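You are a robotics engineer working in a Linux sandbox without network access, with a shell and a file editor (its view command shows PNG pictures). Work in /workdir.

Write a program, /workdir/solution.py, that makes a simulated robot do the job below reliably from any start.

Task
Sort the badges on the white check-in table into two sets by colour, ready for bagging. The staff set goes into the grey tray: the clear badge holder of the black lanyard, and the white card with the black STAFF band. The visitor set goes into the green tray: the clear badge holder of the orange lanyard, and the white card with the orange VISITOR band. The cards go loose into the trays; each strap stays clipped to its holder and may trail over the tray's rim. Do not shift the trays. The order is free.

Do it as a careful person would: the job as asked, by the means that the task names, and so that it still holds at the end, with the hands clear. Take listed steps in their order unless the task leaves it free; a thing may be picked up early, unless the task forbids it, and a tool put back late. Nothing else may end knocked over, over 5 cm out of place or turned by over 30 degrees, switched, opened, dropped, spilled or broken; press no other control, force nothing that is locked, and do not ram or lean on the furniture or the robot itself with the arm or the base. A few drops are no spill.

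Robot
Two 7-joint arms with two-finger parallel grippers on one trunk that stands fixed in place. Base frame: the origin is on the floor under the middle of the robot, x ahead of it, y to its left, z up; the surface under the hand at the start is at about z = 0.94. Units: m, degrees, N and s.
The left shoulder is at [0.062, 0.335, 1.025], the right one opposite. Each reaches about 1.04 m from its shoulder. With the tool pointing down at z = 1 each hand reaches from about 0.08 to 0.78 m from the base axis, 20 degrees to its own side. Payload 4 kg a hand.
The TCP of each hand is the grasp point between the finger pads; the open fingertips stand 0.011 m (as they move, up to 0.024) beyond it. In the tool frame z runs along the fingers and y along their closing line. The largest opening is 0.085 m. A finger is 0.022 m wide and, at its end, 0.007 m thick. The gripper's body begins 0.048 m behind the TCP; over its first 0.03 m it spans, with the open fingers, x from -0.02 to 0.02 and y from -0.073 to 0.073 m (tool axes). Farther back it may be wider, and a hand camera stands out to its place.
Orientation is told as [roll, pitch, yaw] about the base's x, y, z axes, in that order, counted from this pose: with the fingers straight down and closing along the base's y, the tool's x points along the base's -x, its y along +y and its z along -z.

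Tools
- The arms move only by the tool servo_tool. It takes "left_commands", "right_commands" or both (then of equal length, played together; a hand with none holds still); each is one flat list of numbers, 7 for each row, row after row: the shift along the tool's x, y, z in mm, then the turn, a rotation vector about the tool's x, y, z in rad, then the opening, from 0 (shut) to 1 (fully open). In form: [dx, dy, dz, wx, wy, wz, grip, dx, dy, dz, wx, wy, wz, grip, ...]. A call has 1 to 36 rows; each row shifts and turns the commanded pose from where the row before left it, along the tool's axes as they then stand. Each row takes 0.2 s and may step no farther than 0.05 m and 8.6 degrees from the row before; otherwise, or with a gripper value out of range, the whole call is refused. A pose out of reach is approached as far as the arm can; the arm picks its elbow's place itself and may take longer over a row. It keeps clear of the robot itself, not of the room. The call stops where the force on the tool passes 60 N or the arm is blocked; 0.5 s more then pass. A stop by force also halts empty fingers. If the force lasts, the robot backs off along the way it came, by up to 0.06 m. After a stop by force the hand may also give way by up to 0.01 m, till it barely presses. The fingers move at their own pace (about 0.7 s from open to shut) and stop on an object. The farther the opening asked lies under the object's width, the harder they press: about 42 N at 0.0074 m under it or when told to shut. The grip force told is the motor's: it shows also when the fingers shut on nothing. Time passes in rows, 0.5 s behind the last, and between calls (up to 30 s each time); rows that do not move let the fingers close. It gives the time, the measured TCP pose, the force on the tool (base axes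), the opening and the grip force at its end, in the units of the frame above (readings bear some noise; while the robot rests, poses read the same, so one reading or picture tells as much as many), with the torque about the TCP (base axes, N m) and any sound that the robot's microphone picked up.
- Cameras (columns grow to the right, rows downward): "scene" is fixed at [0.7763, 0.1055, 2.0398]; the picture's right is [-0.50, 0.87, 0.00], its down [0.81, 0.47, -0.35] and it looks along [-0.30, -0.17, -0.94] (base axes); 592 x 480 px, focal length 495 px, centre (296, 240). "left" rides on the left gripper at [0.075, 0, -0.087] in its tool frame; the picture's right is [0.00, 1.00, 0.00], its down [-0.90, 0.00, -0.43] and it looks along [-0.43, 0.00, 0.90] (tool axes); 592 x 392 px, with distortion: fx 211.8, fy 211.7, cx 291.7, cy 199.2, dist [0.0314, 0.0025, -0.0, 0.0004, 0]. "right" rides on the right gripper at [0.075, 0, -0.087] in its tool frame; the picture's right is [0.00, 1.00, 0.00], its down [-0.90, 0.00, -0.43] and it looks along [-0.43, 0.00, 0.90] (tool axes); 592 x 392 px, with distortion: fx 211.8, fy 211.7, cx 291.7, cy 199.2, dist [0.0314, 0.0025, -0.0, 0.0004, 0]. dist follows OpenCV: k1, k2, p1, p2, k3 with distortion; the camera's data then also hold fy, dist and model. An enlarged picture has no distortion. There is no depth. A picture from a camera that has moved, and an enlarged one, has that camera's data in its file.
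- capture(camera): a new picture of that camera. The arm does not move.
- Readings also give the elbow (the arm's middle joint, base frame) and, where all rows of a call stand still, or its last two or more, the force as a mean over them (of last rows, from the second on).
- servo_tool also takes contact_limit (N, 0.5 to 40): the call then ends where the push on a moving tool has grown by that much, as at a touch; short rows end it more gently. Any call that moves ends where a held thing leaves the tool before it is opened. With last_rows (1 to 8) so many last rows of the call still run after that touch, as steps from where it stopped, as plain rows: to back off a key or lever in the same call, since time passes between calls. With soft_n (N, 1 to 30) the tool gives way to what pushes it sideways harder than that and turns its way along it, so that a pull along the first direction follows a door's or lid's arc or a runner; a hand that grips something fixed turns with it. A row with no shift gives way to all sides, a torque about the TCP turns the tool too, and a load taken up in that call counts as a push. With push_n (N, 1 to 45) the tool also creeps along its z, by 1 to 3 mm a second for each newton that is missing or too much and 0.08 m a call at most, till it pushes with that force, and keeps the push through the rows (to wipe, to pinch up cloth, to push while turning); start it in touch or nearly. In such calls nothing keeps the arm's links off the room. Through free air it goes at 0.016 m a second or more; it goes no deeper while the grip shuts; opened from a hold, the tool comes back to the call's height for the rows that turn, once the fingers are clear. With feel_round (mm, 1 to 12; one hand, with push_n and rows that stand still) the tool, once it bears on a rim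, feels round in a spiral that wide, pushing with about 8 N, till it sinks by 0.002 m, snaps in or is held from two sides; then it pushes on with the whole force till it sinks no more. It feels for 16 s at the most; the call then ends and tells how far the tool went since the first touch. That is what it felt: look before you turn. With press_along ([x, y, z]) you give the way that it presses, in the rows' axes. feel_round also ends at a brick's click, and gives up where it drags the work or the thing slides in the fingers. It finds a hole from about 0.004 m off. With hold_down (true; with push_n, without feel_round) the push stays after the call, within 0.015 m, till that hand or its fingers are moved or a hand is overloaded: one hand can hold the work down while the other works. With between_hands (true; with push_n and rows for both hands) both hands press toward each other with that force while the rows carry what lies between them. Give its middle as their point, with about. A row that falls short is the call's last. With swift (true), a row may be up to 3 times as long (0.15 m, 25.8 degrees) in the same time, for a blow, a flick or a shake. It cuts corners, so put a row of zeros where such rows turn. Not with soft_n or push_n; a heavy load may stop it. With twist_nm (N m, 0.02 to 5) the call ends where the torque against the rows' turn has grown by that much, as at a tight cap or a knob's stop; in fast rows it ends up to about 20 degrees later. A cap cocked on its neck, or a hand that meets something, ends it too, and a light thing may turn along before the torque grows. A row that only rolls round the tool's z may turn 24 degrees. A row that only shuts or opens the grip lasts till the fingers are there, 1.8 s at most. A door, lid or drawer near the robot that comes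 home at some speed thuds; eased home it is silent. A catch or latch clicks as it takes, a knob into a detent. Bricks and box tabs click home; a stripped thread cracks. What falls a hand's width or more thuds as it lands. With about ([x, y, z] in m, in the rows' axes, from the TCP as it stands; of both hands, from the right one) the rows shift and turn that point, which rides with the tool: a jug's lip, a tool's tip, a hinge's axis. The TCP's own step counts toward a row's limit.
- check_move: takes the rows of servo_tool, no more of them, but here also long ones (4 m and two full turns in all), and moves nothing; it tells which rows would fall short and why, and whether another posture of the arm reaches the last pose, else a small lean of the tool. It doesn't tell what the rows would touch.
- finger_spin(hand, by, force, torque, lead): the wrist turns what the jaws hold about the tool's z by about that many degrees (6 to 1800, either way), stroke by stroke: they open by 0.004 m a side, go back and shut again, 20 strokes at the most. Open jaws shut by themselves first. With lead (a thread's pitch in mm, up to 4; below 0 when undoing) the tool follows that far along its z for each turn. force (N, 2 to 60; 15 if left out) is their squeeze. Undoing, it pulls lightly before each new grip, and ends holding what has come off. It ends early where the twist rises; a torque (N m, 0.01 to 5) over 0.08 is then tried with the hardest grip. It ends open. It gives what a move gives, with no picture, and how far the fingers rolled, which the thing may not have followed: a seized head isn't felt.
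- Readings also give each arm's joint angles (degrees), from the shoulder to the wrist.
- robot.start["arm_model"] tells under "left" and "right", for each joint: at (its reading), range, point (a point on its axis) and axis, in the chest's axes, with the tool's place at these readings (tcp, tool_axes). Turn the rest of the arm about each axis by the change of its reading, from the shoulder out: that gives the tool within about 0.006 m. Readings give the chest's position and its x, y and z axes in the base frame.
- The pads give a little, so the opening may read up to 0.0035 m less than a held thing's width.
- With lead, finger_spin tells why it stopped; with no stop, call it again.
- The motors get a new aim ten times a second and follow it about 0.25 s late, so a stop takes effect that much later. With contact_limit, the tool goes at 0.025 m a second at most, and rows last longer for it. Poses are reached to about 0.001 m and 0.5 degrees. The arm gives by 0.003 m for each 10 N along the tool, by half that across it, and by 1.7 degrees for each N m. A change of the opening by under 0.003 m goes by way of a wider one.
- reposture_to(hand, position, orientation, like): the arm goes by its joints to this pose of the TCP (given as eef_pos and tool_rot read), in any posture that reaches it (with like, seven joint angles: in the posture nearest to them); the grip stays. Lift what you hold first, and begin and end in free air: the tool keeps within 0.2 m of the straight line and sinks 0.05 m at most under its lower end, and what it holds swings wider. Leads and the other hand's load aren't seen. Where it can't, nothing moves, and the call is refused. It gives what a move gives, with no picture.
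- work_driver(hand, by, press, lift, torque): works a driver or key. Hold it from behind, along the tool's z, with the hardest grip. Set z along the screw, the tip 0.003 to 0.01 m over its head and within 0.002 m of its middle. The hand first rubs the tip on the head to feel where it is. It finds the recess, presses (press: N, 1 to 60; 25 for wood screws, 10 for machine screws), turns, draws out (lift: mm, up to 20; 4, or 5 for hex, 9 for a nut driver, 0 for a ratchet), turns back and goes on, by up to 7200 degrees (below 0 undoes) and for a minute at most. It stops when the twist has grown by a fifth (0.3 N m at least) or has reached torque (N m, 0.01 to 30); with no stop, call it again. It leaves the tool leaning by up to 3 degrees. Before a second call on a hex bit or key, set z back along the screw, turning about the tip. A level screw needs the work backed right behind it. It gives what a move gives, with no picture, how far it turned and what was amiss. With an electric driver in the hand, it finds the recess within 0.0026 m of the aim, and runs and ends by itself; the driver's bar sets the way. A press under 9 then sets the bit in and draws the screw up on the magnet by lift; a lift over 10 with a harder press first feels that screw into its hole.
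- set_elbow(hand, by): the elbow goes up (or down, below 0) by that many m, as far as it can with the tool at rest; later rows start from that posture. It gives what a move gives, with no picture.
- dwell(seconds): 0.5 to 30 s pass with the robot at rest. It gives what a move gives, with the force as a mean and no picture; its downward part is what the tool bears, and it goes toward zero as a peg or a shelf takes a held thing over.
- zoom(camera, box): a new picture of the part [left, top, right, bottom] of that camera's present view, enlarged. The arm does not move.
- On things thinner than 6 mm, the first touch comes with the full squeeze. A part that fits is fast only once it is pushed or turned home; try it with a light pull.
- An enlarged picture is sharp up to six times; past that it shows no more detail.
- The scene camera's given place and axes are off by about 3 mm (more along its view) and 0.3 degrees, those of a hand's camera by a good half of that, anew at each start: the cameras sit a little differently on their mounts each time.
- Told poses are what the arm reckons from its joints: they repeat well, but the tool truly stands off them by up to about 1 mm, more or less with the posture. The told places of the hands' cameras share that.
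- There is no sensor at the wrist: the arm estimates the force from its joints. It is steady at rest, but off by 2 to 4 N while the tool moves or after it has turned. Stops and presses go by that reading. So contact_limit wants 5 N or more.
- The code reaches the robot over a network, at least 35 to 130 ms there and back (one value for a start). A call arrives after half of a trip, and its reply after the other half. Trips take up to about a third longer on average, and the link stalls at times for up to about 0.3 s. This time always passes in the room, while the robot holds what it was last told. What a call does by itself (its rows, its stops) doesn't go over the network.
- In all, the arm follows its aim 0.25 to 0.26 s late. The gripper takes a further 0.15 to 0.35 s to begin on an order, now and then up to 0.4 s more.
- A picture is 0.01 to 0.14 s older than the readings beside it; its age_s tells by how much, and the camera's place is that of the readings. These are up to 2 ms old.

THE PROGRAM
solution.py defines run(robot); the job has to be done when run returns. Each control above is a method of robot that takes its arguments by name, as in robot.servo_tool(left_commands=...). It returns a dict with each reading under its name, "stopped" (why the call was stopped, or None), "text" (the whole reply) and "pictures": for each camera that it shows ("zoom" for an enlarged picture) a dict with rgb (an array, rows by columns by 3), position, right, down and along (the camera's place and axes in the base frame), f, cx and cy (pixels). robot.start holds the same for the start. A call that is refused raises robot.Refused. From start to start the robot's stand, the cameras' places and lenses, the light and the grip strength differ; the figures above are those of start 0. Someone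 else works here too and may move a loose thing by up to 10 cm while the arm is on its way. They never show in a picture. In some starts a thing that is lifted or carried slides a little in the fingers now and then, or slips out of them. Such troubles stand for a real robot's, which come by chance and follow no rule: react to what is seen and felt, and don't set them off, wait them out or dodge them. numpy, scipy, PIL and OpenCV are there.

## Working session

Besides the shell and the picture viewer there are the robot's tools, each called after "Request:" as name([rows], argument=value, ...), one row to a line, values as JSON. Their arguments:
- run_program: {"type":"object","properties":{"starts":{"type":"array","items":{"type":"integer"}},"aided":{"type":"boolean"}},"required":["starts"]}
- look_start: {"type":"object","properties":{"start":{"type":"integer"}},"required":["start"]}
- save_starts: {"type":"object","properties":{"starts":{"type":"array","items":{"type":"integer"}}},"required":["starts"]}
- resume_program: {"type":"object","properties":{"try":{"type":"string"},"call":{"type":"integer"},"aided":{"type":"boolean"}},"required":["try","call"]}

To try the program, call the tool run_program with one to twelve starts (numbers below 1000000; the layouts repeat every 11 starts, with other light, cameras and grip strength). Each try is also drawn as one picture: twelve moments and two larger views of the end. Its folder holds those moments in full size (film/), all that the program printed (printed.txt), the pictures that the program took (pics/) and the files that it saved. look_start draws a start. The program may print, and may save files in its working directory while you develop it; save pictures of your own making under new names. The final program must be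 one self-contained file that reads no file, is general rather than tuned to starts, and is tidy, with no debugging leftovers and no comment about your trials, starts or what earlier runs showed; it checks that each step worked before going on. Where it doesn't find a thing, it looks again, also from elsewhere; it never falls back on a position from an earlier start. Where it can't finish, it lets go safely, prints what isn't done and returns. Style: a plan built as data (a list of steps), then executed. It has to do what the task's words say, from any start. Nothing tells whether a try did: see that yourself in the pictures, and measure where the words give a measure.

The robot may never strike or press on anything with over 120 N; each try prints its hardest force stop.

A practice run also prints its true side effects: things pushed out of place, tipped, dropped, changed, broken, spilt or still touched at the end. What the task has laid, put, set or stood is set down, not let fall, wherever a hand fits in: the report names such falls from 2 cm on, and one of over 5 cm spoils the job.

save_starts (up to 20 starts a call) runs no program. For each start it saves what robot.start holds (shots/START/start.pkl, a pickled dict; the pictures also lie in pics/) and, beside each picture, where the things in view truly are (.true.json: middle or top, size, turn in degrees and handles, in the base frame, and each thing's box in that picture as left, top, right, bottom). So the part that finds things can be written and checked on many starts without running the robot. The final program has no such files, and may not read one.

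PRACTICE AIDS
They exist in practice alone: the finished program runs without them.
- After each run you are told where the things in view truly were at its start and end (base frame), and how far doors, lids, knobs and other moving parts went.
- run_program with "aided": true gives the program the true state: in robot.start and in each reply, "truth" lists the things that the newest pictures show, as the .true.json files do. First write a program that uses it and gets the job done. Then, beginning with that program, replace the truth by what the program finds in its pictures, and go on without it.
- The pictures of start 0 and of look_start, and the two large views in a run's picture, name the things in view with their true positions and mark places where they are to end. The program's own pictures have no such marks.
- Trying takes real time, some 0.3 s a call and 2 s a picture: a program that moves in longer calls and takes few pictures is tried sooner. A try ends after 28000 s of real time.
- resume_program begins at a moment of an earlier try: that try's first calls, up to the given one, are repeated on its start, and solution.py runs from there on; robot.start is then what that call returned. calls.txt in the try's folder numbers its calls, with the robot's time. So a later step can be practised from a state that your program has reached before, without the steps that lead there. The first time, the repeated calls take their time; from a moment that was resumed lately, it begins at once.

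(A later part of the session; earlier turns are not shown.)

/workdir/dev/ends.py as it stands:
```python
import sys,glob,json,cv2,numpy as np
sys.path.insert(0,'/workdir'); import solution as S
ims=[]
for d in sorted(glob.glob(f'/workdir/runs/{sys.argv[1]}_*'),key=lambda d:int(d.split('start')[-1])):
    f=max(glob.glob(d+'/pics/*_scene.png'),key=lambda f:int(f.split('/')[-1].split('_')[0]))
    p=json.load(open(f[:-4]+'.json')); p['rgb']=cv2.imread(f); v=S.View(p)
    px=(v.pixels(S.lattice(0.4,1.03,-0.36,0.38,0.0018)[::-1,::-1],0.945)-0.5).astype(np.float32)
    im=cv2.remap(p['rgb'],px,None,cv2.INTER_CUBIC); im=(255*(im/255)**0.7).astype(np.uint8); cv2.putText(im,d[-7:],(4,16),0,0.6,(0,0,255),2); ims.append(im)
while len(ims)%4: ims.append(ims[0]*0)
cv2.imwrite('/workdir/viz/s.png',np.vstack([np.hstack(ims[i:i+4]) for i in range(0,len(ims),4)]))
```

Request:
run_program(starts=[55,56,57,58,59,60,61,62,63,64,65,66])

```text
start 55: the program ran to its end; ended at 284 s after 178 calls; force stops 0; side effects: none; picture: runs/035_start55/film.png
truly, at the start (base frame, m): long black lanyard's badge holder middle [0.475, -0.29, 0.942], turned -81.0 degrees; packed tray middle [0.77, -0.17, 0.965], turned 0.0 degrees; orange lanyard's badge holder middle [0.235, -0.03, 0.942], turned -180.0 degrees; returns tray middle [0.68, 0.17, 0.965], turned -90.0 degrees; access card middle [0.29, 0.1, 0.94], turned -90.0 degrees; access card middle [0.29, 0.22, 0.94], turned -90.0 degrees; orange lanyard middle [0.288, -0.139, 0.945], its own corners [[0.291, -0.094, 0.941], [0.31, -0.088, 0.943], [0.292, -0.094, 0.943], [0.31, -0.087, 0.941]], 76% lying open; tape crimp middle [0.296, -0.076, 0.943], turned to 8.8 degrees (shut -170.0, open 170.0); swivel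 ring middle [0.289, -0.058, 0.944], turned to -0.0 degrees (shut 0.0, open 360.0); tape crimp middle [0.469, -0.197, 0.942], turned to -5.9 degrees (shut -170.0, open 170.0); swivel ring middle [0.469, -0.216, 0.943], turned to -0.0 degrees (shut 0.0, open 360.0); snap hook middle [0.468, -0.237, 0.943], turned to -9.3 degrees (shut -75.0, open 75.0); snap hook middle [0.283, -0.038, 0.943], turned to -71.0 degrees (shut -76.0, open 75.0); long black lanyard middle [0.576, -0.088, 0.943], its own corners [[0.479, -0.181, 0.941], [0.479, -0.181, 0.943], [0.459, -0.181, 0.943], [0.459, -0.181, 0.941]], 61% lying open
truly, at the end (base frame, m): long black lanyard's badge holder middle [0.786, -0.208, 0.945], turned -2.0 degrees; packed tray middle [0.77, -0.17, 0.965], turned 0.0 degrees; orange lanyard's badge holder middle [0.648, 0.167, 0.945], turned -2.0 degrees; returns tray middle [0.681, 0.17, 0.965], turned -90.0 degrees; access card middle [0.785, -0.137, 0.943], turned -1.0 degrees; access card middle [0.75, 0.17, 0.944], turned -179.0 degrees; check-in sign middle [0.67, 0.497, 0.961], turned -88.0 degrees
truly, parts that move: tape crimp turns from -170 (shut) to 170 (open) degrees: 8.8 at the start, 8.8 to 8.8 on the way, 8.8 at the end; swivel ring turns from 0 (shut) to 360 (open) degrees: -0 at the start, -0 to -0 on the way, -0 at the end; tape crimp turns from -170 (shut) to 170 (open) degrees: -5.9 at the start, -5.9 to -5.9 on the way, -5.9 at the end; swivel ring turns from 0 (shut) to 360 (open) degrees: -0 at the start, -0 to -0 on the way, -0 at the end; snap hook turns from -75 (shut) to 75 (open) degrees: -9.3 at the start, -9.3 to -9.3 on the way, -9.3 at the end; snap hook turns from -76 (shut) to 75 (open) degrees: -71 at the start,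 -71 to -71 on the way, -71 at the end; snap hook turns from -76 (shut) to 75 (open) degrees: -71 at the start, -75.9 to -70 on the way, -75.9 at the end; snap hook turns from -75 (shut) to 75 (open) degrees: -9.3 at the start, -9.3 to 19.6 on the way, 18.7 at the end

start 56: the program ran to its end; ended at 284 s after 183 calls; force stops 0; side effects: none; picture: runs/035_start56/film.png
truly, at the start (base frame, m): long black lanyard's badge holder middle [0.475, -0.34, 0.942], turned -81.0 degrees; packed tray middle [0.77, -0.22, 0.965], turned 0.0 degrees; orange lanyard's badge holder middle [0.235, -0.08, 0.942], turned -180.0 degrees; returns tray middle [0.68, 0.12, 0.965], turned -90.0 degrees; access card middle [0.29, 0.05, 0.94], turned -90.0 degrees; access card middle [0.29, 0.17, 0.94], turned -90.0 degrees; tape crimp middle [0.469, -0.247, 0.942], turned to -5.9 degrees (shut -170.0, open 170.0); swivel ring middle [0.469, -0.266, 0.943], turned to -0.0 degrees (shut 0.0, open 360.0); snap hook middle [0.468, -0.287, 0.943], turned to -9.3 degrees (shut -75.0, open 75.0); orange lanyard middle [0.288, -0.189, 0.945], its own corners [[0.291, -0.144, 0.941], [0.31, -0.138, 0.943], [0.292, -0.144, 0.943], [0.31, -0.137, 0.941]], 76% lying open; tape crimp middle [0.296, -0.126, 0.943], turned to 8.8 degrees (shut -170.0, open 170.0); swivel ring middle [0.289, -0.108, 0.944], turned to -0.0 degrees (shut 0.0, open 360.0); snap hook middle [0.283, -0.088, 0.943], turned to -71.0 degrees (shut -76.0, open 75.0); long black lanyard middle [0.576, -0.138, 0.943], its own corners [[0.479, -0.231, 0.941], [0.479, -0.231, 0.943], [0.459, -0.231, 0.943], [0.459, -0.231, 0.941]], 61% lying open
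truly, at the end (base frame, m): long black lanyard's badge holder middle [0.786, -0.256, 0.945], turned 0.0 degrees; packed tray middle [0.77, -0.221, 0.965], turned 0.0 degrees; orange lanyard's badge holder middle [0.651, 0.121, 0.945], turned 1.0 degrees; returns tray middle [0.681, 0.12, 0.965], turned -90.0 degrees; access card middle [0.782, -0.181, 0.943], turned -2.0 degrees; access card middle [0.75, 0.121, 0.944], turned 180.0 degrees
truly, parts that move: tape crimp turns from -170 (shut) to 170 (open) degrees: -5.9 at the start, -5.9 to -4.4 on the way, -4.4 at the end; swivel ring turns from 0 (shut) to 360 (open) degrees: -0 at the start, -0 to -0 on the way, -0 at the end; snap hook turns from -75 (shut) to 75 (open) degrees: -9.3 at the start, -9.3 to -9.3 on the way, -9.3 at the end; tape crimp turns from -170 (shut) to 170 (open) degrees: 8.8 at the start, 8.8 to 8.8 on the way, 8.8 at the end; swivel ring turns from 0 (shut) to 360 (open) degrees: -0 at the start, -0 to -0 on the way, -0 at the end; snap hook turns from -76 (shut) to 75 (open) degrees: -71 at the start, -71 to -71 on the way, -71 at the end; snap hook turns from -75 (shut) to 75 (open) degrees: -9.3 at the start, -10.5 to 32.8 on the way, 0.6 at the end; swivel ring turns from 0 (shut) to 360 (open) degrees: -0 at the start, -36.9 to 60.1 on the way, 0 at the end

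start 57: the program ran to its end; ended at 282 s after 178 calls; force stops 0; side effects: none; picture: runs/035_start57/film.png
truly, at the start (base frame, m): long black lanyard's badge holder middle [0.575, -0.24, 0.942], turned -81.0 degrees; packed tray middle [0.87, -0.12, 0.965], turned 0.0 degrees; orange lanyard's badge holder middle [0.335, 0.02, 0.942], turned -180.0 degrees; returns tray middle [0.78, 0.22, 0.965], turned -90.0 degrees; access card middle [0.39, 0.15, 0.94], turned -90.0 degrees; access card middle [0.39, 0.27, 0.94], turned -90.0 degrees; orange lanyard middle [0.388, -0.089, 0.945], its own corners [[0.391, -0.044, 0.941], [0.41, -0.038, 0.943], [0.392, -0.044, 0.943], [0.41, -0.038, 0.941]], 76% lying open; tape crimp middle [0.396, -0.026, 0.943], turned to 8.8 degrees (shut -170.0, open 170.0); swivel ring middle [0.389, -0.008, 0.944], turned to -0.0 degrees (shut 0.0, open 360.0); snap hook middle [0.383, 0.012, 0.943], turned to -71.0 degrees (shut -76.0, open 75.0); swivel ring middle [0.569, -0.166, 0.943], turned to -0.0 degrees (shut 0.0, open 360.0); tape crimp middle [0.569, -0.147, 0.942], turned to -5.9 degrees (shut -170.0, open 170.0); snap hook middle [0.568, -0.187, 0.943], turned to -9.3 degrees (shut -75.0, open 75.0); long black lanyard middle [0.676, -0.038, 0.943], its own corners [[0.579, -0.131, 0.941], [0.579, -0.131, 0.943], [0.559, -0.131, 0.943], [0.559, -0.131, 0.941]], 61% lying open
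truly, at the end (base frame, m): long black lanyard's badge holder middle [0.887, -0.158, 0.945], turned 0.0 degrees; packed tray middle [0.87, -0.12, 0.965], turned 0.0 degrees; orange lanyard's badge holder middle [0.751, 0.222, 0.945], turned 0.0 degrees; returns tray middle [0.781, 0.22, 0.966], turned -90.0 degrees; access card middle [0.881, -0.083, 0.943], turned 0.0 degrees; access card middle [0.851, 0.219, 0.944], turned 179.0 degrees
truly, parts that move: tape crimp turns from -170 (shut) to 170 (open) degrees: 8.8 at the start, 8.8 to 8.8 on the way, 8.8 at the end; swivel ring turns from 0 (shut) to 360 (open) degrees: -0 at the start, -0 to -0 on the way, -0 at the end; snap hook turns from -76 (shut) to 75 (open) degrees: -71 at the start, -71 to -71 on the way, -71 at the end; swivel ring turns from 0 (shut) to 360 (open) degrees: -0 at the start, -0 to -0 on the way, -0 at the end; tape crimp turns from -170 (shut) to 170 (open) degrees: -5.9 at the start, -5.9 to -5.9 on the way, -5.9 at the end; snap hook turns from -75 (shut) to 75 (open) degrees: -9.3 at the start, -9.3 to -9.3 on the way, -9.3 at the end; snap hook turns from -76 (shut) to 75 (open) degrees: -71 at the start, -75.9 to -70.1 on the way, -75.9 at the end; tape crimp turns from -170 (shut) to 170 (open) degrees: -5.9 at the start, -5.9 to 28.4 on the way, -5.9 at the end

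start 58: the program ran to its end; ended at 299 s after 183 calls; force stops 0; side effects: none; picture: runs/035_start58/film.png
truly, at the start (base frame, m): long black lanyard's badge holder middle [0.476, -0.29, 0.942], turned -81.0 degrees; packed tray middle [0.77, -0.17, 0.965], turned 0.0 degrees; orange lanyard's badge holder middle [0.235, -0.03, 0.942], turned -180.0 degrees; returns tray middle [0.68, 0.17, 0.965], turned -90.0 degrees; access card middle [0.29, 0.1, 0.94], turned -90.0 degrees; access card middle [0.29, 0.22, 0.94], turned -90.0 degrees; orange lanyard middle [0.288, -0.139, 0.945], its own corners [[0.291, -0.094, 0.941], [0.31, -0.088, 0.943], [0.292, -0.094, 0.943], [0.31, -0.087, 0.941]], 76% lying open; tape crimp middle [0.296, -0.076, 0.943], turned to 8.8 degrees (shut -170.0, open 170.0); swivel ring middle [0.289, -0.058, 0.944], turned to -0.0 degrees (shut 0.0, open 360.0); snap hook middle [0.283, -0.038, 0.943], turned to -71.0 degrees (shut -76.0, open 75.0); tape crimp middle [0.469, -0.197, 0.942], turned to -5.9 degrees (shut -170.0, open 170.0); swivel ring middle [0.469, -0.216, 0.943], turned to -0.0 degrees (shut 0.0, open 360.0); snap hook middle [0.469, -0.237, 0.943], turned to -9.3 degrees (shut -75.0, open 75.0); long black lanyard middle [0.576, -0.088, 0.943], its own corners [[0.479, -0.181, 0.941], [0.479, -0.181, 0.943], [0.459, -0.181, 0.943], [0.459, -0.181, 0.941]], 61% lying open
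truly, at the end (base frame, m): long black lanyard's badge holder middle [0.786, -0.206, 0.945], turned 0.0 degrees; packed tray middle [0.77, -0.17, 0.965], turned 0.0 degrees; orange lanyard's badge holder middle [0.65, 0.17, 0.945], turned -1.0 degrees; returns tray middle [0.68, 0.17, 0.966], turned -90.0 degrees; access card middle [0.781, -0.136, 0.943], turned -2.0 degrees; access card middle [0.748, 0.17, 0.944], turned -180.0 degrees; check-in sign middle [0.67, 0.497, 0.961], turned -88.0 degrees
truly, parts that move: tape crimp turns from -170 (shut) to 170 (open) degrees: 8.8 at the start, 8.8 to 8.8 on the way, 8.8 at the end; swivel ring turns from 0 (shut) to 360 (open) degrees: -0 at the start, -0 to -0 on the way, -0 at the end; snap hook turns from -76 (shut) to 75 (open) degrees: -71 at the start, -71 to -71 on the way, -71 at the end; tape crimp turns from -170 (shut) to 170 (open) degrees: -5.9 at the start, -5.9 to -5.6 on the way, -5.6 at the end; swivel ring turns from 0 (shut) to 360 (open) degrees: -0 at the start, -0 to -0 on the way, -0 at the end; snap hook turns from -75 (shut) to 75 (open) degrees: -9.3 at the start, -9.3 to -9.3 on the way, -9.3 at the end; snap hook turns from -76 (shut) to 75 (open) degrees: -71 at the start, -75.9 to -69.6 on the way, -75.9 at the end; snap hook turns from -75 (shut) to 75 (open) degrees: -9.3 at the start, -39.4 to 16.6 on the way, -0.8 at the end

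start 59: the program ran to its end; ended at 281 s after 178 calls; force stops 0; side effects: none; picture: runs/035_start59/film.png
truly, at the start (base frame, m): long black lanyard's badge holder middle [0.475, -0.34, 0.942], turned -81.0 degrees; packed tray middle [0.77, -0.22, 0.965], turned 0.0 degrees; orange lanyard's badge holder middle [0.235, -0.08, 0.942], turned -180.0 degrees; returns tray middle [0.68, 0.12, 0.965], turned -90.0 degrees; access card middle [0.29, 0.05, 0.94], turned -90.0 degrees; access card middle [0.29, 0.17, 0.94], turned -90.0 degrees; orange lanyard middle [0.288, -0.189, 0.945], its own corners [[0.291, -0.144, 0.941], [0.31, -0.138, 0.943], [0.292, -0.144, 0.943], [0.31, -0.137, 0.941]], 76% lying open; tape crimp middle [0.296, -0.126, 0.943], turned to 8.8 degrees (shut -170.0, open 170.0); swivel ring middle [0.289, -0.108, 0.944], turned to -0.0 degrees (shut 0.0, open 360.0); snap hook middle [0.283, -0.088, 0.943], turned to -71.0 degrees (shut -76.0, open 75.0); tape crimp middle [0.469, -0.247, 0.942], turned to -5.9 degrees (shut -170.0, open 170.0); swivel ring middle [0.469, -0.266, 0.943], turned to -0.0 degrees (shut 0.0, open 360.0); snap hook middle [0.468, -0.287, 0.943], turned to -9.3 degrees (shut -75.0, open 75.0); long black lanyard middle [0.576, -0.138, 0.943], its own corners [[0.479, -0.231, 0.941], [0.479, -0.231, 0.943], [0.459, -0.231, 0.943], [0.459, -0.231, 0.941]], 61% lying open
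truly, at the end (base frame, m): long black lanyard's badge holder middle [0.786, -0.257, 0.945], turned -3.0 degrees; packed tray middle [0.77, -0.22, 0.965], turned 0.0 degrees; orange lanyard's badge holder middle [0.652, 0.118, 0.945], turned 1.0 degrees; returns tray middle [0.681, 0.119, 0.965], turned -90.0 degrees; access card middle [0.783, -0.185, 0.943], turned 0.0 degrees; access card middle [0.75, 0.119, 0.944], turned 179.0 degrees
truly, parts that move: tape crimp turns from -170 (shut) to 170 (open) degrees: 8.8 at the start, 8.8 to 8.8 on the way, 8.8 at the end; swivel ring turns from 0 (shut) to 360 (open) degrees: -0 at the start, -0 to -0 on the way, -0 at the end; snap hook turns from -76 (shut) to 75 (open) degrees: -71 at the start, -71 to -71 on the way, -71 at the end; tape crimp turns from -170 (shut) to 170 (open) degrees: -5.9 at the start, -5.9 to -5.9 on the way, -5.9 at the end; swivel ring turns from 0 (shut) to 360 (open) degrees: -0 at the start, -0 to -0 on the way, -0 at the end; snap hook turns from -75 (shut) to 75 (open) degrees: -9.3 at the start, -9.3 to -9.3 on the way, -9.3 at the end; snap hook turns from -75 (shut) to 75 (open) degrees: -9.3 at the start, -9.3 to 21.9 on the way, 12.2 at the end; swivel ring turns from 0 (shut) to 360 (open) degrees: -0 at the start, -32.7 to 54 on the way, 0 at the end

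start 60: the program ran to its end; ended at 286 s after 183 calls; force stops 0; side effects: none; picture: runs/035_start60/film.png
truly, at the start (base frame, m): long black lanyard's badge holder middle [0.575, -0.24, 0.942], turned -81.0 degrees; packed tray middle [0.87, -0.12, 0.965], turned 0.0 degrees; orange lanyard's badge holder middle [0.335, 0.02, 0.942], turned -180.0 degrees; returns tray middle [0.78, 0.22, 0.965], turned -90.0 degrees; access card middle [0.39, 0.15, 0.94], turned -90.0 degrees; access card middle [0.39, 0.27, 0.94], turned -90.0 degrees; orange lanyard middle [0.388, -0.089, 0.945], its own corners [[0.391, -0.044, 0.941], [0.41, -0.038, 0.943], [0.392, -0.044, 0.943], [0.41, -0.038, 0.941]], 76% lying open; tape crimp middle [0.396, -0.026, 0.943], turned to 8.8 degrees (shut -170.0, open 170.0); swivel ring middle [0.389, -0.008, 0.944], turned to -0.0 degrees (shut 0.0, open 360.0); snap hook middle [0.383, 0.012, 0.943], turned to -71.0 degrees (shut -76.0, open 75.0); tape crimp middle [0.569, -0.147, 0.942], turned to -5.9 degrees (shut -170.0, open 170.0); swivel ring middle [0.569, -0.166, 0.943], turned to -0.0 degrees (shut 0.0, open 360.0); snap hook middle [0.568, -0.187, 0.943], turned to -9.3 degrees (shut -75.0, open 75.0); long black lanyard middle [0.676, -0.038, 0.943], its own corners [[0.579, -0.131, 0.941], [0.579, -0.131, 0.943], [0.559, -0.131, 0.943], [0.559, -0.131, 0.941]], 61% lying open
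truly, at the end (base frame, m): long black lanyard's badge holder middle [0.889, -0.154, 0.945], turned -1.0 degrees; packed tray middle [0.87, -0.12, 0.965], turned 0.0 degrees; orange lanyard's badge holder middle [0.749, 0.218, 0.945], turned 1.0 degrees; returns tray middle [0.78, 0.22, 0.965], turned -90.0 degrees; access card middle [0.882, -0.081, 0.943], turned 0.0 degrees; access card middle [0.848, 0.217, 0.944], turned 180.0 degrees
truly, parts that move: tape crimp turns from -170 (shut) to 170 (open) degrees: 8.8 at the start, 8.8 to 8.8 on the way, 8.8 at the end; swivel ring turns from 0 (shut) to 360 (open) degrees: -0 at the start, -0 to -0 on the way, -0 at the end; snap hook turns from -76 (shut) to 75 (open) degrees: -71 at the start, -71 to -71 on the way, -71 at the end; tape crimp turns from -170 (shut) to 170 (open) degrees: -5.9 at the start, -5.9 to -5.9 on the way, -5.9 at the end; swivel ring turns from 0 (shut) to 360 (open) degrees: -0 at the start, -0 to -0 on the way, -0 at the end; snap hook turns from -75 (shut) to 75 (open) degrees: -9.3 at the start, -9.3 to -9.3 on the way, -9.3 at the end; snap hook turns from -76 (shut) to 75 (open) degrees: -71 at the start, -75.9 to -71 on the way, -75.9 at the end; snap hook turns from -75 (shut) to 75 (open) degrees: -9.3 at the start, -28.5 to 6.7 on the way, 4.3 at the end

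start 61: the program ran to its end; ended at 288 s after 183 calls; force stops 0; side effects: none; picture: runs/035_start61/film.png
truly, at the start (base frame, m): long black lanyard's badge holder middle [0.475, -0.29, 0.942], turned -81.0 degrees; packed tray middle [0.77, -0.17, 0.965], turned 0.0 degrees; orange lanyard's badge holder middle [0.235, -0.03, 0.942], turned -180.0 degrees; returns tray middle [0.68, 0.17, 0.965], turned -90.0 degrees; access card middle [0.29, 0.1, 0.94], turned -90.0 degrees; access card middle [0.29, 0.22, 0.94], turned -90.0 degrees; orange lanyard middle [0.288, -0.139, 0.945], its own corners [[0.291, -0.094, 0.941], [0.31, -0.088, 0.943], [0.292, -0.094, 0.943], [0.31, -0.087, 0.941]], 76% lying open; tape crimp middle [0.296, -0.076, 0.943], turned to 8.8 degrees (shut -170.0, open 170.0); swivel ring middle [0.289, -0.058, 0.944], turned to -0.0 degrees (shut 0.0, open 360.0); snap hook middle [0.283, -0.038, 0.943], turned to -71.0 degrees (shut -76.0, open 75.0); tape crimp middle [0.469, -0.197, 0.942], turned to -5.9 degrees (shut -170.0, open 170.0); swivel ring middle [0.469, -0.216, 0.943], turned to -0.0 degrees (shut 0.0, open 360.0); snap hook middle [0.468, -0.237, 0.943], turned to -9.3 degrees (shut -75.0, open 75.0); long black lanyard middle [0.576, -0.088, 0.943], its own corners [[0.479, -0.181, 0.941], [0.479, -0.181, 0.943], [0.459, -0.181, 0.943], [0.459, -0.181, 0.941]], 61% lying open
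truly, at the end (base frame, m): long black lanyard's badge holder middle [0.787, -0.203, 0.945], turned -1.0 degrees; packed tray middle [0.77, -0.17, 0.965], turned 0.0 degrees; orange lanyard's badge holder middle [0.649, 0.169, 0.945], turned -1.0 degrees; returns tray middle [0.68, 0.17, 0.965], turned -90.0 degrees; access card middle [0.784, -0.128, 0.943], turned -1.0 degrees; access card middle [0.75, 0.171, 0.944], turned -179.0 degrees; check-in sign middle [0.67, 0.497, 0.961], turned -88.0 degrees
truly, parts that move: tape crimp turns from -170 (shut) to 170 (open) degrees: 8.8 at the start, 8.8 to 8.8 on the way, 8.8 at the end; swivel ring turns from 0 (shut) to 360 (open) degrees: -0 at the start, -0 to -0 on the way, -0 at the end; snap hook turns from -76 (shut) to 75 (open) degrees: -71 at the start, -71 to -71 on the way, -71 at the end; tape crimp turns from -170 (shut) to 170 (open) degrees: -5.9 at the start, -5.9 to -5.9 on the way, -5.9 at the end; swivel ring turns from 0 (shut) to 360 (open) degrees: -0 at the start, -0 to -0 on the way, -0 at the end; snap hook turns from -75 (shut) to 75 (open) degrees: -9.3 at the start, -9.3 to -9.3 on the way, -9.3 at the end; snap hook turns from -75 (shut) to 75 (open) degrees: -9.3 at the start, -9.3 to 19.1 on the way, 16 at the end; tape crimp turns from -170 (shut) to 170 (open) degrees: -5.9 at the start, -60.2 to 27.8 on the way, 27.7 at the end

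start 62: the program ran to its end; ended at 293 s after 183 calls; force stops 0; side effects: none; picture: runs/035_start62/film.png
truly, at the start (base frame, m): long black lanyard's badge holder middle [0.475, -0.34, 0.942], turned -81.0 degrees; packed tray middle [0.77, -0.22, 0.965], turned 0.0 degrees; orange lanyard's badge holder middle [0.235, -0.08, 0.942], turned -180.0 degrees; returns tray middle [0.68, 0.12, 0.965], turned -90.0 degrees; access card middle [0.29, 0.05, 0.94], turned -90.0 degrees; access card middle [0.29, 0.17, 0.94], turned -90.0 degrees; orange lanyard middle [0.288, -0.189, 0.945], its own corners [[0.291, -0.144, 0.941], [0.31, -0.138, 0.943], [0.292, -0.144, 0.943], [0.31, -0.137, 0.941]], 76% lying open; tape crimp middle [0.296, -0.126, 0.943], turned to 8.8 degrees (shut -170.0, open 170.0); swivel ring middle [0.289, -0.108, 0.944], turned to -0.0 degrees (shut 0.0, open 360.0); snap hook middle [0.283, -0.088, 0.943], turned to -71.0 degrees (shut -76.0, open 75.0); tape crimp middle [0.469, -0.247, 0.942], turned to -5.9 degrees (shut -170.0, open 170.0); swivel ring middle [0.469, -0.266, 0.943], turned to -0.0 degrees (shut 0.0, open 360.0); snap hook middle [0.468, -0.287, 0.943], turned to -9.3 degrees (shut -75.0, open 75.0); long black lanyard middle [0.576, -0.138, 0.943], its own corners [[0.479, -0.231, 0.941], [0.479, -0.231, 0.943], [0.459, -0.231, 0.943], [0.459, -0.231, 0.941]], 61% lying open
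truly, at the end (base frame, m): long black lanyard's badge holder middle [0.786, -0.256, 0.945], turned -1.0 degrees; packed tray middle [0.77, -0.22, 0.965], turned 0.0 degrees; orange lanyard's badge holder middle [0.652, 0.121, 0.945], turned 0.0 degrees; returns tray middle [0.68, 0.12, 0.965], turned -90.0 degrees; access card middle [0.784, -0.186, 0.943], turned -1.0 degrees; access card middle [0.751, 0.121, 0.944], turned 179.0 degrees
truly, parts that move: tape crimp turns from -170 (shut) to 170 (open) degrees: 8.8 at the start, 8.8 to 8.8 on the way, 8.8 at the end; swivel ring turns from 0 (shut) to 360 (open) degrees: -0 at the start, -0 to -0 on the way, -0 at the end; snap hook turns from -76 (shut) to 75 (open) degrees: -71 at the start, -71 to -71 on the way, -71 at the end; tape crimp turns from -170 (shut) to 170 (open) degrees: -5.9 at the start, -5.9 to -5.9 on the way, -5.9 at the end; swivel ring turns from 0 (shut) to 360 (open) degrees: -0 at the start, -0 to -0 on the way, -0 at the end; snap hook turns from -75 (shut) to 75 (open) degrees: -9.3 at the start, -9.3 to -9.3 on the way, -9.3 at the end; snap hook turns from -75 (shut) to 75 (open) degrees: -9.3 at the start, -10.1 to 20.1 on the way, 11.5 at the end; swivel ring turns from 0 (shut) to 360 (open) degrees: -0 at the start, -41.1 to 54.8 on the way, 0 at the end

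start 63: the program ran to its end; ended at 287 s after 178 calls; force stops 0; side effects: none; picture: runs/035_start63/film.png
truly, at the start (base frame, m): long black lanyard's badge holder middle [0.575, -0.24, 0.942], turned -81.0 degrees; packed tray middle [0.87, -0.12, 0.965], turned 0.0 degrees; orange lanyard's badge holder middle [0.335, 0.02, 0.942], turned -180.0 degrees; returns tray middle [0.78, 0.22, 0.965], turned -90.0 degrees; access card middle [0.39, 0.15, 0.94], turned -90.0 degrees; access card middle [0.39, 0.27, 0.94], turned -90.0 degrees; orange lanyard middle [0.388, -0.089, 0.945], its own corners [[0.391, -0.044, 0.941], [0.41, -0.038, 0.943], [0.392, -0.044, 0.943], [0.41, -0.038, 0.941]], 76% lying open; tape crimp middle [0.396, -0.026, 0.943], turned to 8.8 degrees (shut -170.0, open 170.0); swivel ring middle [0.389, -0.008, 0.944], turned to -0.0 degrees (shut 0.0, open 360.0); snap hook middle [0.383, 0.012, 0.943], turned to -71.0 degrees (shut -76.0, open 75.0); tape crimp middle [0.569, -0.147, 0.942], turned to -5.9 degrees (shut -170.0, open 170.0); swivel ring middle [0.569, -0.166, 0.943], turned to -0.0 degrees (shut 0.0, open 360.0); snap hook middle [0.568, -0.187, 0.943], turned to -9.3 degrees (shut -75.0, open 75.0); long black lanyard middle [0.676, -0.038, 0.943], its own corners [[0.579, -0.131, 0.941], [0.579, -0.131, 0.943], [0.559, -0.131, 0.943], [0.559, -0.131, 0.941]], 61% lying open
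truly, at the end (base frame, m): long black lanyard's badge holder middle [0.888, -0.156, 0.945], turned 0.0 degrees; packed tray middle [0.87, -0.12, 0.965], turned 0.0 degrees; orange lanyard's badge holder middle [0.75, 0.218, 0.945], turned 0.0 degrees; returns tray middle [0.781, 0.22, 0.965], turned -90.0 degrees; access card middle [0.883, -0.085, 0.943], turned -1.0 degrees; access card middle [0.849, 0.22, 0.944], turned -180.0 degrees
truly, parts that move: tape crimp turns from -170 (shut) to 170 (open) degrees: 8.8 at the start, 8.8 to 8.8 on the way, 8.8 at the end; swivel ring turns from 0 (shut) to 360 (open) degrees: -0 at the start, -0 to -0 on the way, -0 at the end; snap hook turns from -76 (shut) to 75 (open) degrees: -71 at the start, -71 to -71 on the way, -71 at the end; tape crimp turns from -170 (shut) to 170 (open) degrees: -5.9 at the start, -5.9 to -5.9 on the way, -5.9 at the end; swivel ring turns from 0 (shut) to 360 (open) degrees: -0 at the start, -0 to -0 on the way, -0 at the end; snap hook turns from -75 (shut) to 75 (open) degrees: -9.3 at the start, -9.3 to -8.8 on the way, -8.8 at the end; snap hook turns from -76 (shut) to 75 (open) degrees: -71 at the start, -75.9 to -70.8 on the way, -75.9 at the end; tape crimp turns from -170 (shut) to 170 (open) degrees: -5.9 at the start, -5.9 to 15.8 on the way, -5.9 at the end

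start 64: the program ran to its end; ended at 297 s after 178 calls; force stops 0; side effects: none; picture: runs/035_start64/film.png
truly, at the start (base frame, m): long black lanyard's badge holder middle [0.576, -0.24, 0.942], turned -81.0 degrees; packed tray middle [0.87, -0.12, 0.965], turned 0.0 degrees; orange lanyard's badge holder middle [0.335, 0.02, 0.942], turned -180.0 degrees; returns tray middle [0.78, 0.22, 0.965], turned -90.0 degrees; access card middle [0.39, 0.15, 0.94], turned -90.0 degrees; access card middle [0.39, 0.27, 0.94], turned -90.0 degrees; snap hook middle [0.383, 0.012, 0.943], turned to -71.0 degrees (shut -76.0, open 75.0); swivel ring middle [0.389, -0.008, 0.944], turned to -0.0 degrees (shut 0.0, open 360.0); tape crimp middle [0.396, -0.026, 0.943], turned to 8.8 degrees (shut -170.0, open 170.0); orange lanyard middle [0.388, -0.089, 0.945], its own corners [[0.391, -0.044, 0.941], [0.41, -0.038, 0.943], [0.392, -0.044, 0.943], [0.41, -0.037, 0.941]], 76% lying open
truly, at the end (base frame, m): long black lanyard's badge holder middle [0.886, -0.16, 0.945], turned -1.0 degrees; packed tray middle [0.87, -0.12, 0.965], turned 0.0 degrees; orange lanyard's badge holder middle [0.749, 0.219, 0.945], turned 0.0 degrees; returns tray middle [0.781, 0.22, 0.965], turned -90.0 degrees; access card middle [0.878, -0.084, 0.943], turned 0.0 degrees; access card middle [0.85, 0.221, 0.944], turned -179.0 degrees
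truly, parts that move: snap hook turns from -76 (shut) to 75 (open) degrees: -71 at the start, -75.9 to -68.9 on the way, -75.9 at the end; swivel ring turns from 0 (shut) to 360 (open) degrees: -0 at the start, -46.2 to 53.3 on the way, -0 at the end; tape crimp turns from -170 (shut) to 170 (open) degrees: 8.8 at the start, -5.9 to 30 on the way, -5.9 at the end; swivel ring turns from 0 (shut) to 360 (open) degrees: -0 at the start, -0 to -0 on the way, -0 at the end; tape crimp turns from -170 (shut) to 170 (open) degrees: 8.8 at the start, 8.8 to 8.8 on the way, 8.8 at the end; tape crimp turns from -170 (shut) to 170 (open) degrees: -5.9 at the start, -5.9 to -5.9 on the way, -5.9 at the end; swivel ring turns from 0 (shut) to 360 (open) degrees: -0 at the start, -0 to -0 on the way, -0 at the end; snap hook turns from -76 (shut) to 75 (open) degrees: -71 at the start, -71 to -71 on the way, -71 at the end

start 65: the program ran to its end; ended at 300 s after 178 calls; force stops 0; side effects: none; picture: runs/035_start65/film.png
truly, at the start (base frame, m): long black lanyard's badge holder middle [0.575, -0.24, 0.942], turned -81.0 degrees; packed tray middle [0.87, -0.12, 0.965], turned 0.0 degrees; orange lanyard's badge holder middle [0.335, 0.02, 0.942], turned -180.0 degrees; returns tray middle [0.78, 0.22, 0.965], turned -90.0 degrees; access card middle [0.39, 0.15, 0.94], turned -90.0 degrees; access card middle [0.39, 0.27, 0.94], turned -90.0 degrees; orange lanyard middle [0.388, -0.089, 0.945], its own corners [[0.391, -0.044, 0.941], [0.41, -0.038, 0.943], [0.392, -0.044, 0.943], [0.41, -0.038, 0.941]], 76% lying open; tape crimp middle [0.396, -0.026, 0.943], turned to 8.8 degrees (shut -170.0, open 170.0); swivel ring middle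 [0.389, -0.008, 0.944], turned to -0.0 degrees (shut 0.0, open 360.0); snap hook middle [0.383, 0.012, 0.943], turned to -71.0 degrees (shut -76.0, open 75.0); tape crimp middle [0.569, -0.147, 0.942], turned to -5.9 degrees (shut -170.0, open 170.0); swivel ring middle [0.569, -0.166, 0.943], turned to -0.0 degrees (shut 0.0, open 360.0); snap hook middle [0.568, -0.187, 0.943], turned to -9.3 degrees (shut -75.0, open 75.0); long black lanyard middle [0.676, -0.038, 0.943], its own corners [[0.579, -0.131, 0.941], [0.579, -0.131, 0.943], [0.559, -0.131, 0.943], [0.559, -0.131, 0.941]], 61% lying open
truly, at the end (base frame, m): long black lanyard's badge holder middle [0.886, -0.152, 0.945], turned 0.0 degrees; packed tray middle [0.87, -0.119, 0.965], turned 0.0 degrees; orange lanyard's badge holder middle [0.752, 0.22, 0.945], turned 0.0 degrees; returns tray middle [0.781, 0.22, 0.965], turned -90.0 degrees; access card middle [0.882, -0.077, 0.943], turned -3.0 degrees; access card middle [0.849, 0.221, 0.944], turned -179.0 degrees
truly, parts that move: tape crimp turns from -170 (shut) to 170 (open) degrees: 8.8 at the start, 8.8 to 8.8 on the way, 8.8 at the end; swivel ring turns from 0 (shut) to 360 (open) degrees: -0 at the start, -0 to -0 on the way, -0 at the end; snap hook turns from -76 (shut) to 75 (open) degrees: -71 at the start, -71 to -71 on the way, -71 at the end; tape crimp turns from -170 (shut) to 170 (open) degrees: -5.9 at the start, -5.9 to -4.8 on the way, -4.8 at the end; swivel ring turns from 0 (shut) to 360 (open) degrees: -0 at the start, -0 to -0 on the way, -0 at the end; snap hook turns from -75 (shut) to 75 (open) degrees: -9.3 at the start, -9.3 to -9.3 on the way, -9.3 at the end; snap hook turns from -76 (shut) to 75 (open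) degrees: -71 at the start, -75.9 to -70.6 on the way, -75.9 at the end; tape crimp turns from -170 (shut) to 170 (open) degrees: -5.9 at the start, -40.1 to 25.4 on the way, -40.1 at the end

start 66: the program ran to its end; ended at 299 s after 178 calls; force stops 0; side effects: none; picture: runs/035_start66/film.png
truly, at the start (base frame, m): long black lanyard's badge holder middle [0.476, -0.29, 0.942], turned -81.0 degrees; packed tray middle [0.77, -0.17, 0.965], turned 0.0 degrees; orange lanyard's badge holder middle [0.235, -0.03, 0.942], turned -180.0 degrees; returns tray middle [0.68, 0.17, 0.965], turned -90.0 degrees; access card middle [0.29, 0.1, 0.94], turned -90.0 degrees; access card middle [0.29, 0.22, 0.94], turned -90.0 degrees; orange lanyard middle [0.288, -0.139, 0.945], its own corners [[0.291, -0.094, 0.941], [0.31, -0.088, 0.943], [0.292, -0.094, 0.943], [0.31, -0.087, 0.941]], 76% lying open; tape crimp middle [0.296, -0.076, 0.943], turned to 8.8 degrees (shut -170.0, open 170.0); swivel ring middle [0.289, -0.058, 0.944], turned to -0.0 degrees (shut 0.0, open 360.0); snap hook middle [0.283, -0.038, 0.943], turned to -71.0 degrees (shut -76.0, open 75.0); tape crimp middle [0.469, -0.197, 0.942], turned to -5.9 degrees (shut -170.0, open 170.0); swivel ring middle [0.469, -0.216, 0.943], turned to -0.0 degrees (shut 0.0, open 360.0); snap hook middle [0.469, -0.237, 0.943], turned to -9.3 degrees (shut -75.0, open 75.0); long black lanyard middle [0.576, -0.088, 0.943], its own corners [[0.479, -0.181, 0.941], [0.479, -0.181, 0.943], [0.459, -0.181, 0.943], [0.459, -0.181, 0.941]], 61% lying open
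truly, at the end (base frame, m): long black lanyard's badge holder middle [0.786, -0.206, 0.945], turned -1.0 degrees; packed tray middle [0.77, -0.17, 0.965], turned 0.0 degrees; orange lanyard's badge holder middle [0.652, 0.171, 0.945], turned 1.0 degrees; returns tray middle [0.681, 0.17, 0.965], turned -90.0 degrees; access card middle [0.783, -0.134, 0.943], turned -1.0 degrees; access card middle [0.751, 0.172, 0.944], turned 179.0 degrees; check-in sign middle [0.67, 0.497, 0.961], turned -88.0 degrees
truly, parts that move: tape crimp turns from -170 (shut) to 170 (open) degrees: 8.8 at the start, 8.8 to 8.8 on the way, 8.8 at the end; swivel ring turns from 0 (shut) to 360 (open) degrees: -0 at the start, -0 to -0 on the way, -0 at the end; snap hook turns from -76 (shut) to 75 (open) degrees: -71 at the start, -71 to -71 on the way, -71 at the end; tape crimp turns from -170 (shut) to 170 (open) degrees: -5.9 at the start, -5.9 to -5.9 on the way, -5.9 at the end; swivel ring turns from 0 (shut) to 360 (open) degrees: -0 at the start, -0 to -0 on the way, -0 at the end; snap hook turns from -75 (shut) to 75 (open) degrees: -9.3 at the start, -9.3 to -9.3 on the way, -9.3 at the end; snap hook turns from -76 (shut) to 75 (open) degrees: -71 at the start, -75.9 to -71 on the way, -75.9 at the end; snap hook turns from -75 (shut) to 75 (open) degrees: -9.3 at the start, -9.3 to 13.1 on the way, 12.9 at the end
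```

```bash
cd /workdir && python3 dev/ends.py 035 && md5sum solution.py && ls runs | grep '^035'
```

```text
e36172922f069a1a12f2cbae025ed72a  solution.py
035_start55
035_start56
035_start57
035_start58
035_start59
035_start60
035_start61
035_start62
035_start63
035_start64
035_start65
035_start66
```

View /workdir/viz/s.png

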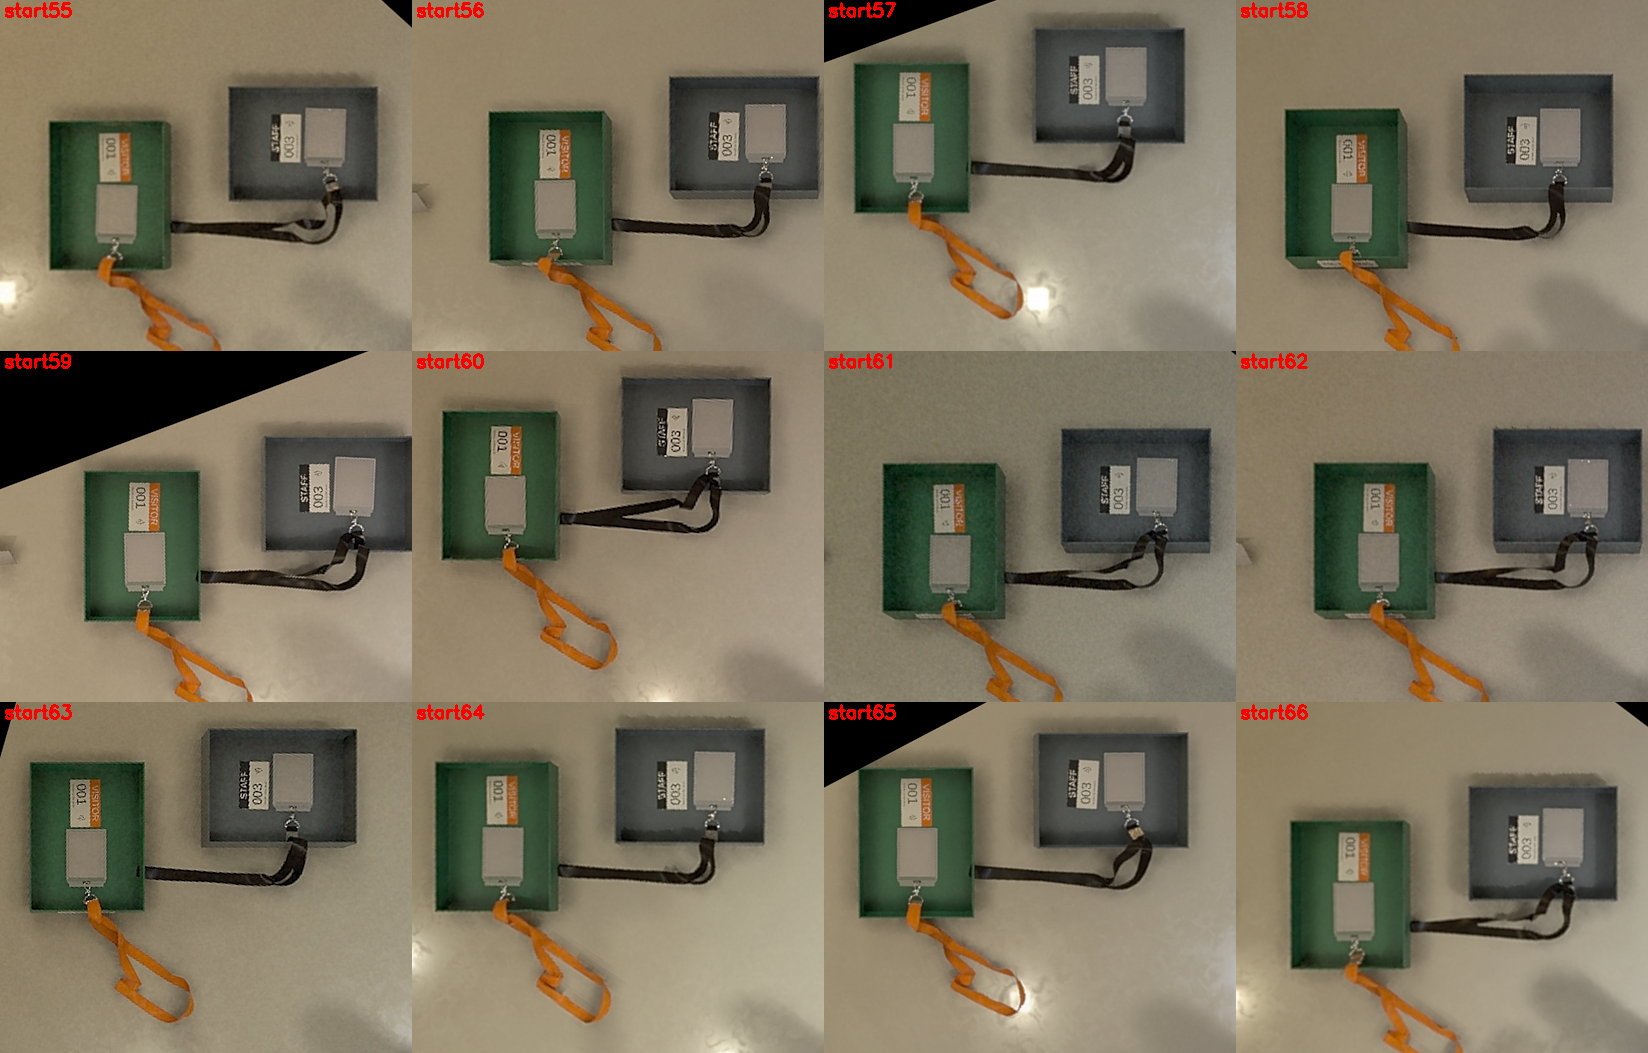

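View /workdir/runs/035_start66/film.png

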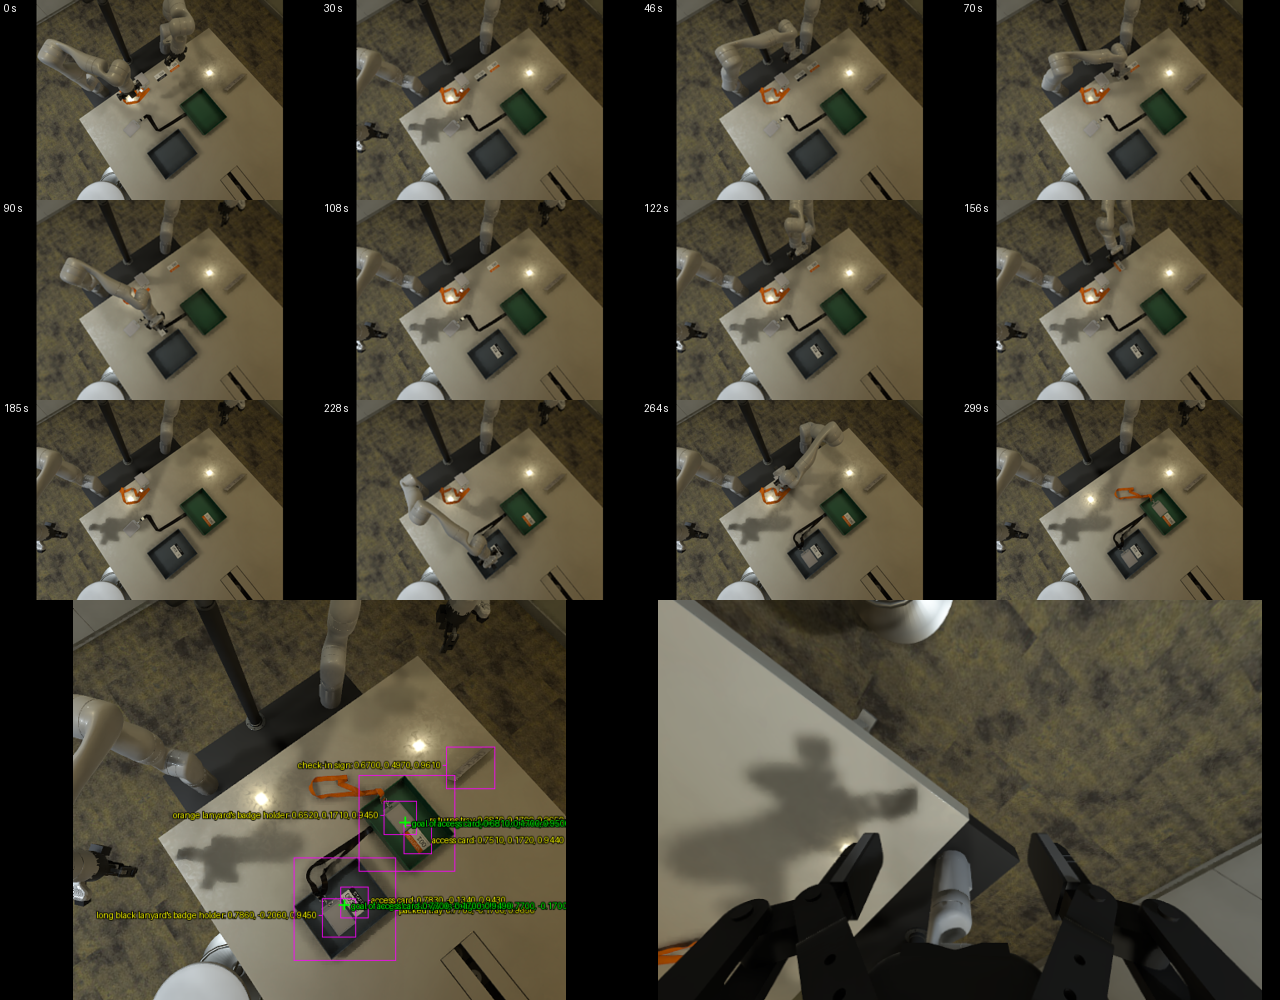

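```bash
cd /workdir && cat dev/ends.py && ls runs/035_start55 && for d in runs/035_start*; do echo "== $d"; cat $d/printed.txt; done
```

```text
import sys,glob,json,cv2,numpy as np
sys.path.insert(0,'/workdir'); import solution as S
ims=[]
for d in sorted(glob.glob(f'/workdir/runs/{sys.argv[1]}_*'),key=lambda d:int(d.split('start')[-1])):
    f=max(glob.glob(d+'/pics/*_scene.png'),key=lambda f:int(f.split('/')[-1].split('_')[0]))
    p=json.load(open(f[:-4]+'.json')); p['rgb']=cv2.imread(f); v=S.View(p)
    px=(v.pixels(S.lattice(0.4,1.03,-0.36,0.38,0.0018)[::-1,::-1],0.945)-0.5).astype(np.float32)
    im=cv2.remap(p['rgb'],px,None,cv2.INTER_CUBIC); im=(255*(im/255)**0.7).astype(np.uint8); cv2.putText(im,d[-7:],(4,16),0,0.6,(0,0,255),2); ims.append(im)
while len(ims)%4: ims.append(ims[0]*0)
cv2.imwrite('/workdir/viz/s.png',np.vstack([np.hstack(ims[i:i+4]) for i in range(0,len(ims),4)]))
calls.txt
film
film.png
pics
printed.txt
solution.py
== runs/035_start55
== runs/035_start56
== runs/035_start57
== runs/035_start58
== runs/035_start59
== runs/035_start60
== runs/035_start61
== runs/035_start62
== runs/035_start63
== runs/035_start64
== runs/035_start65
== runs/035_start66
```

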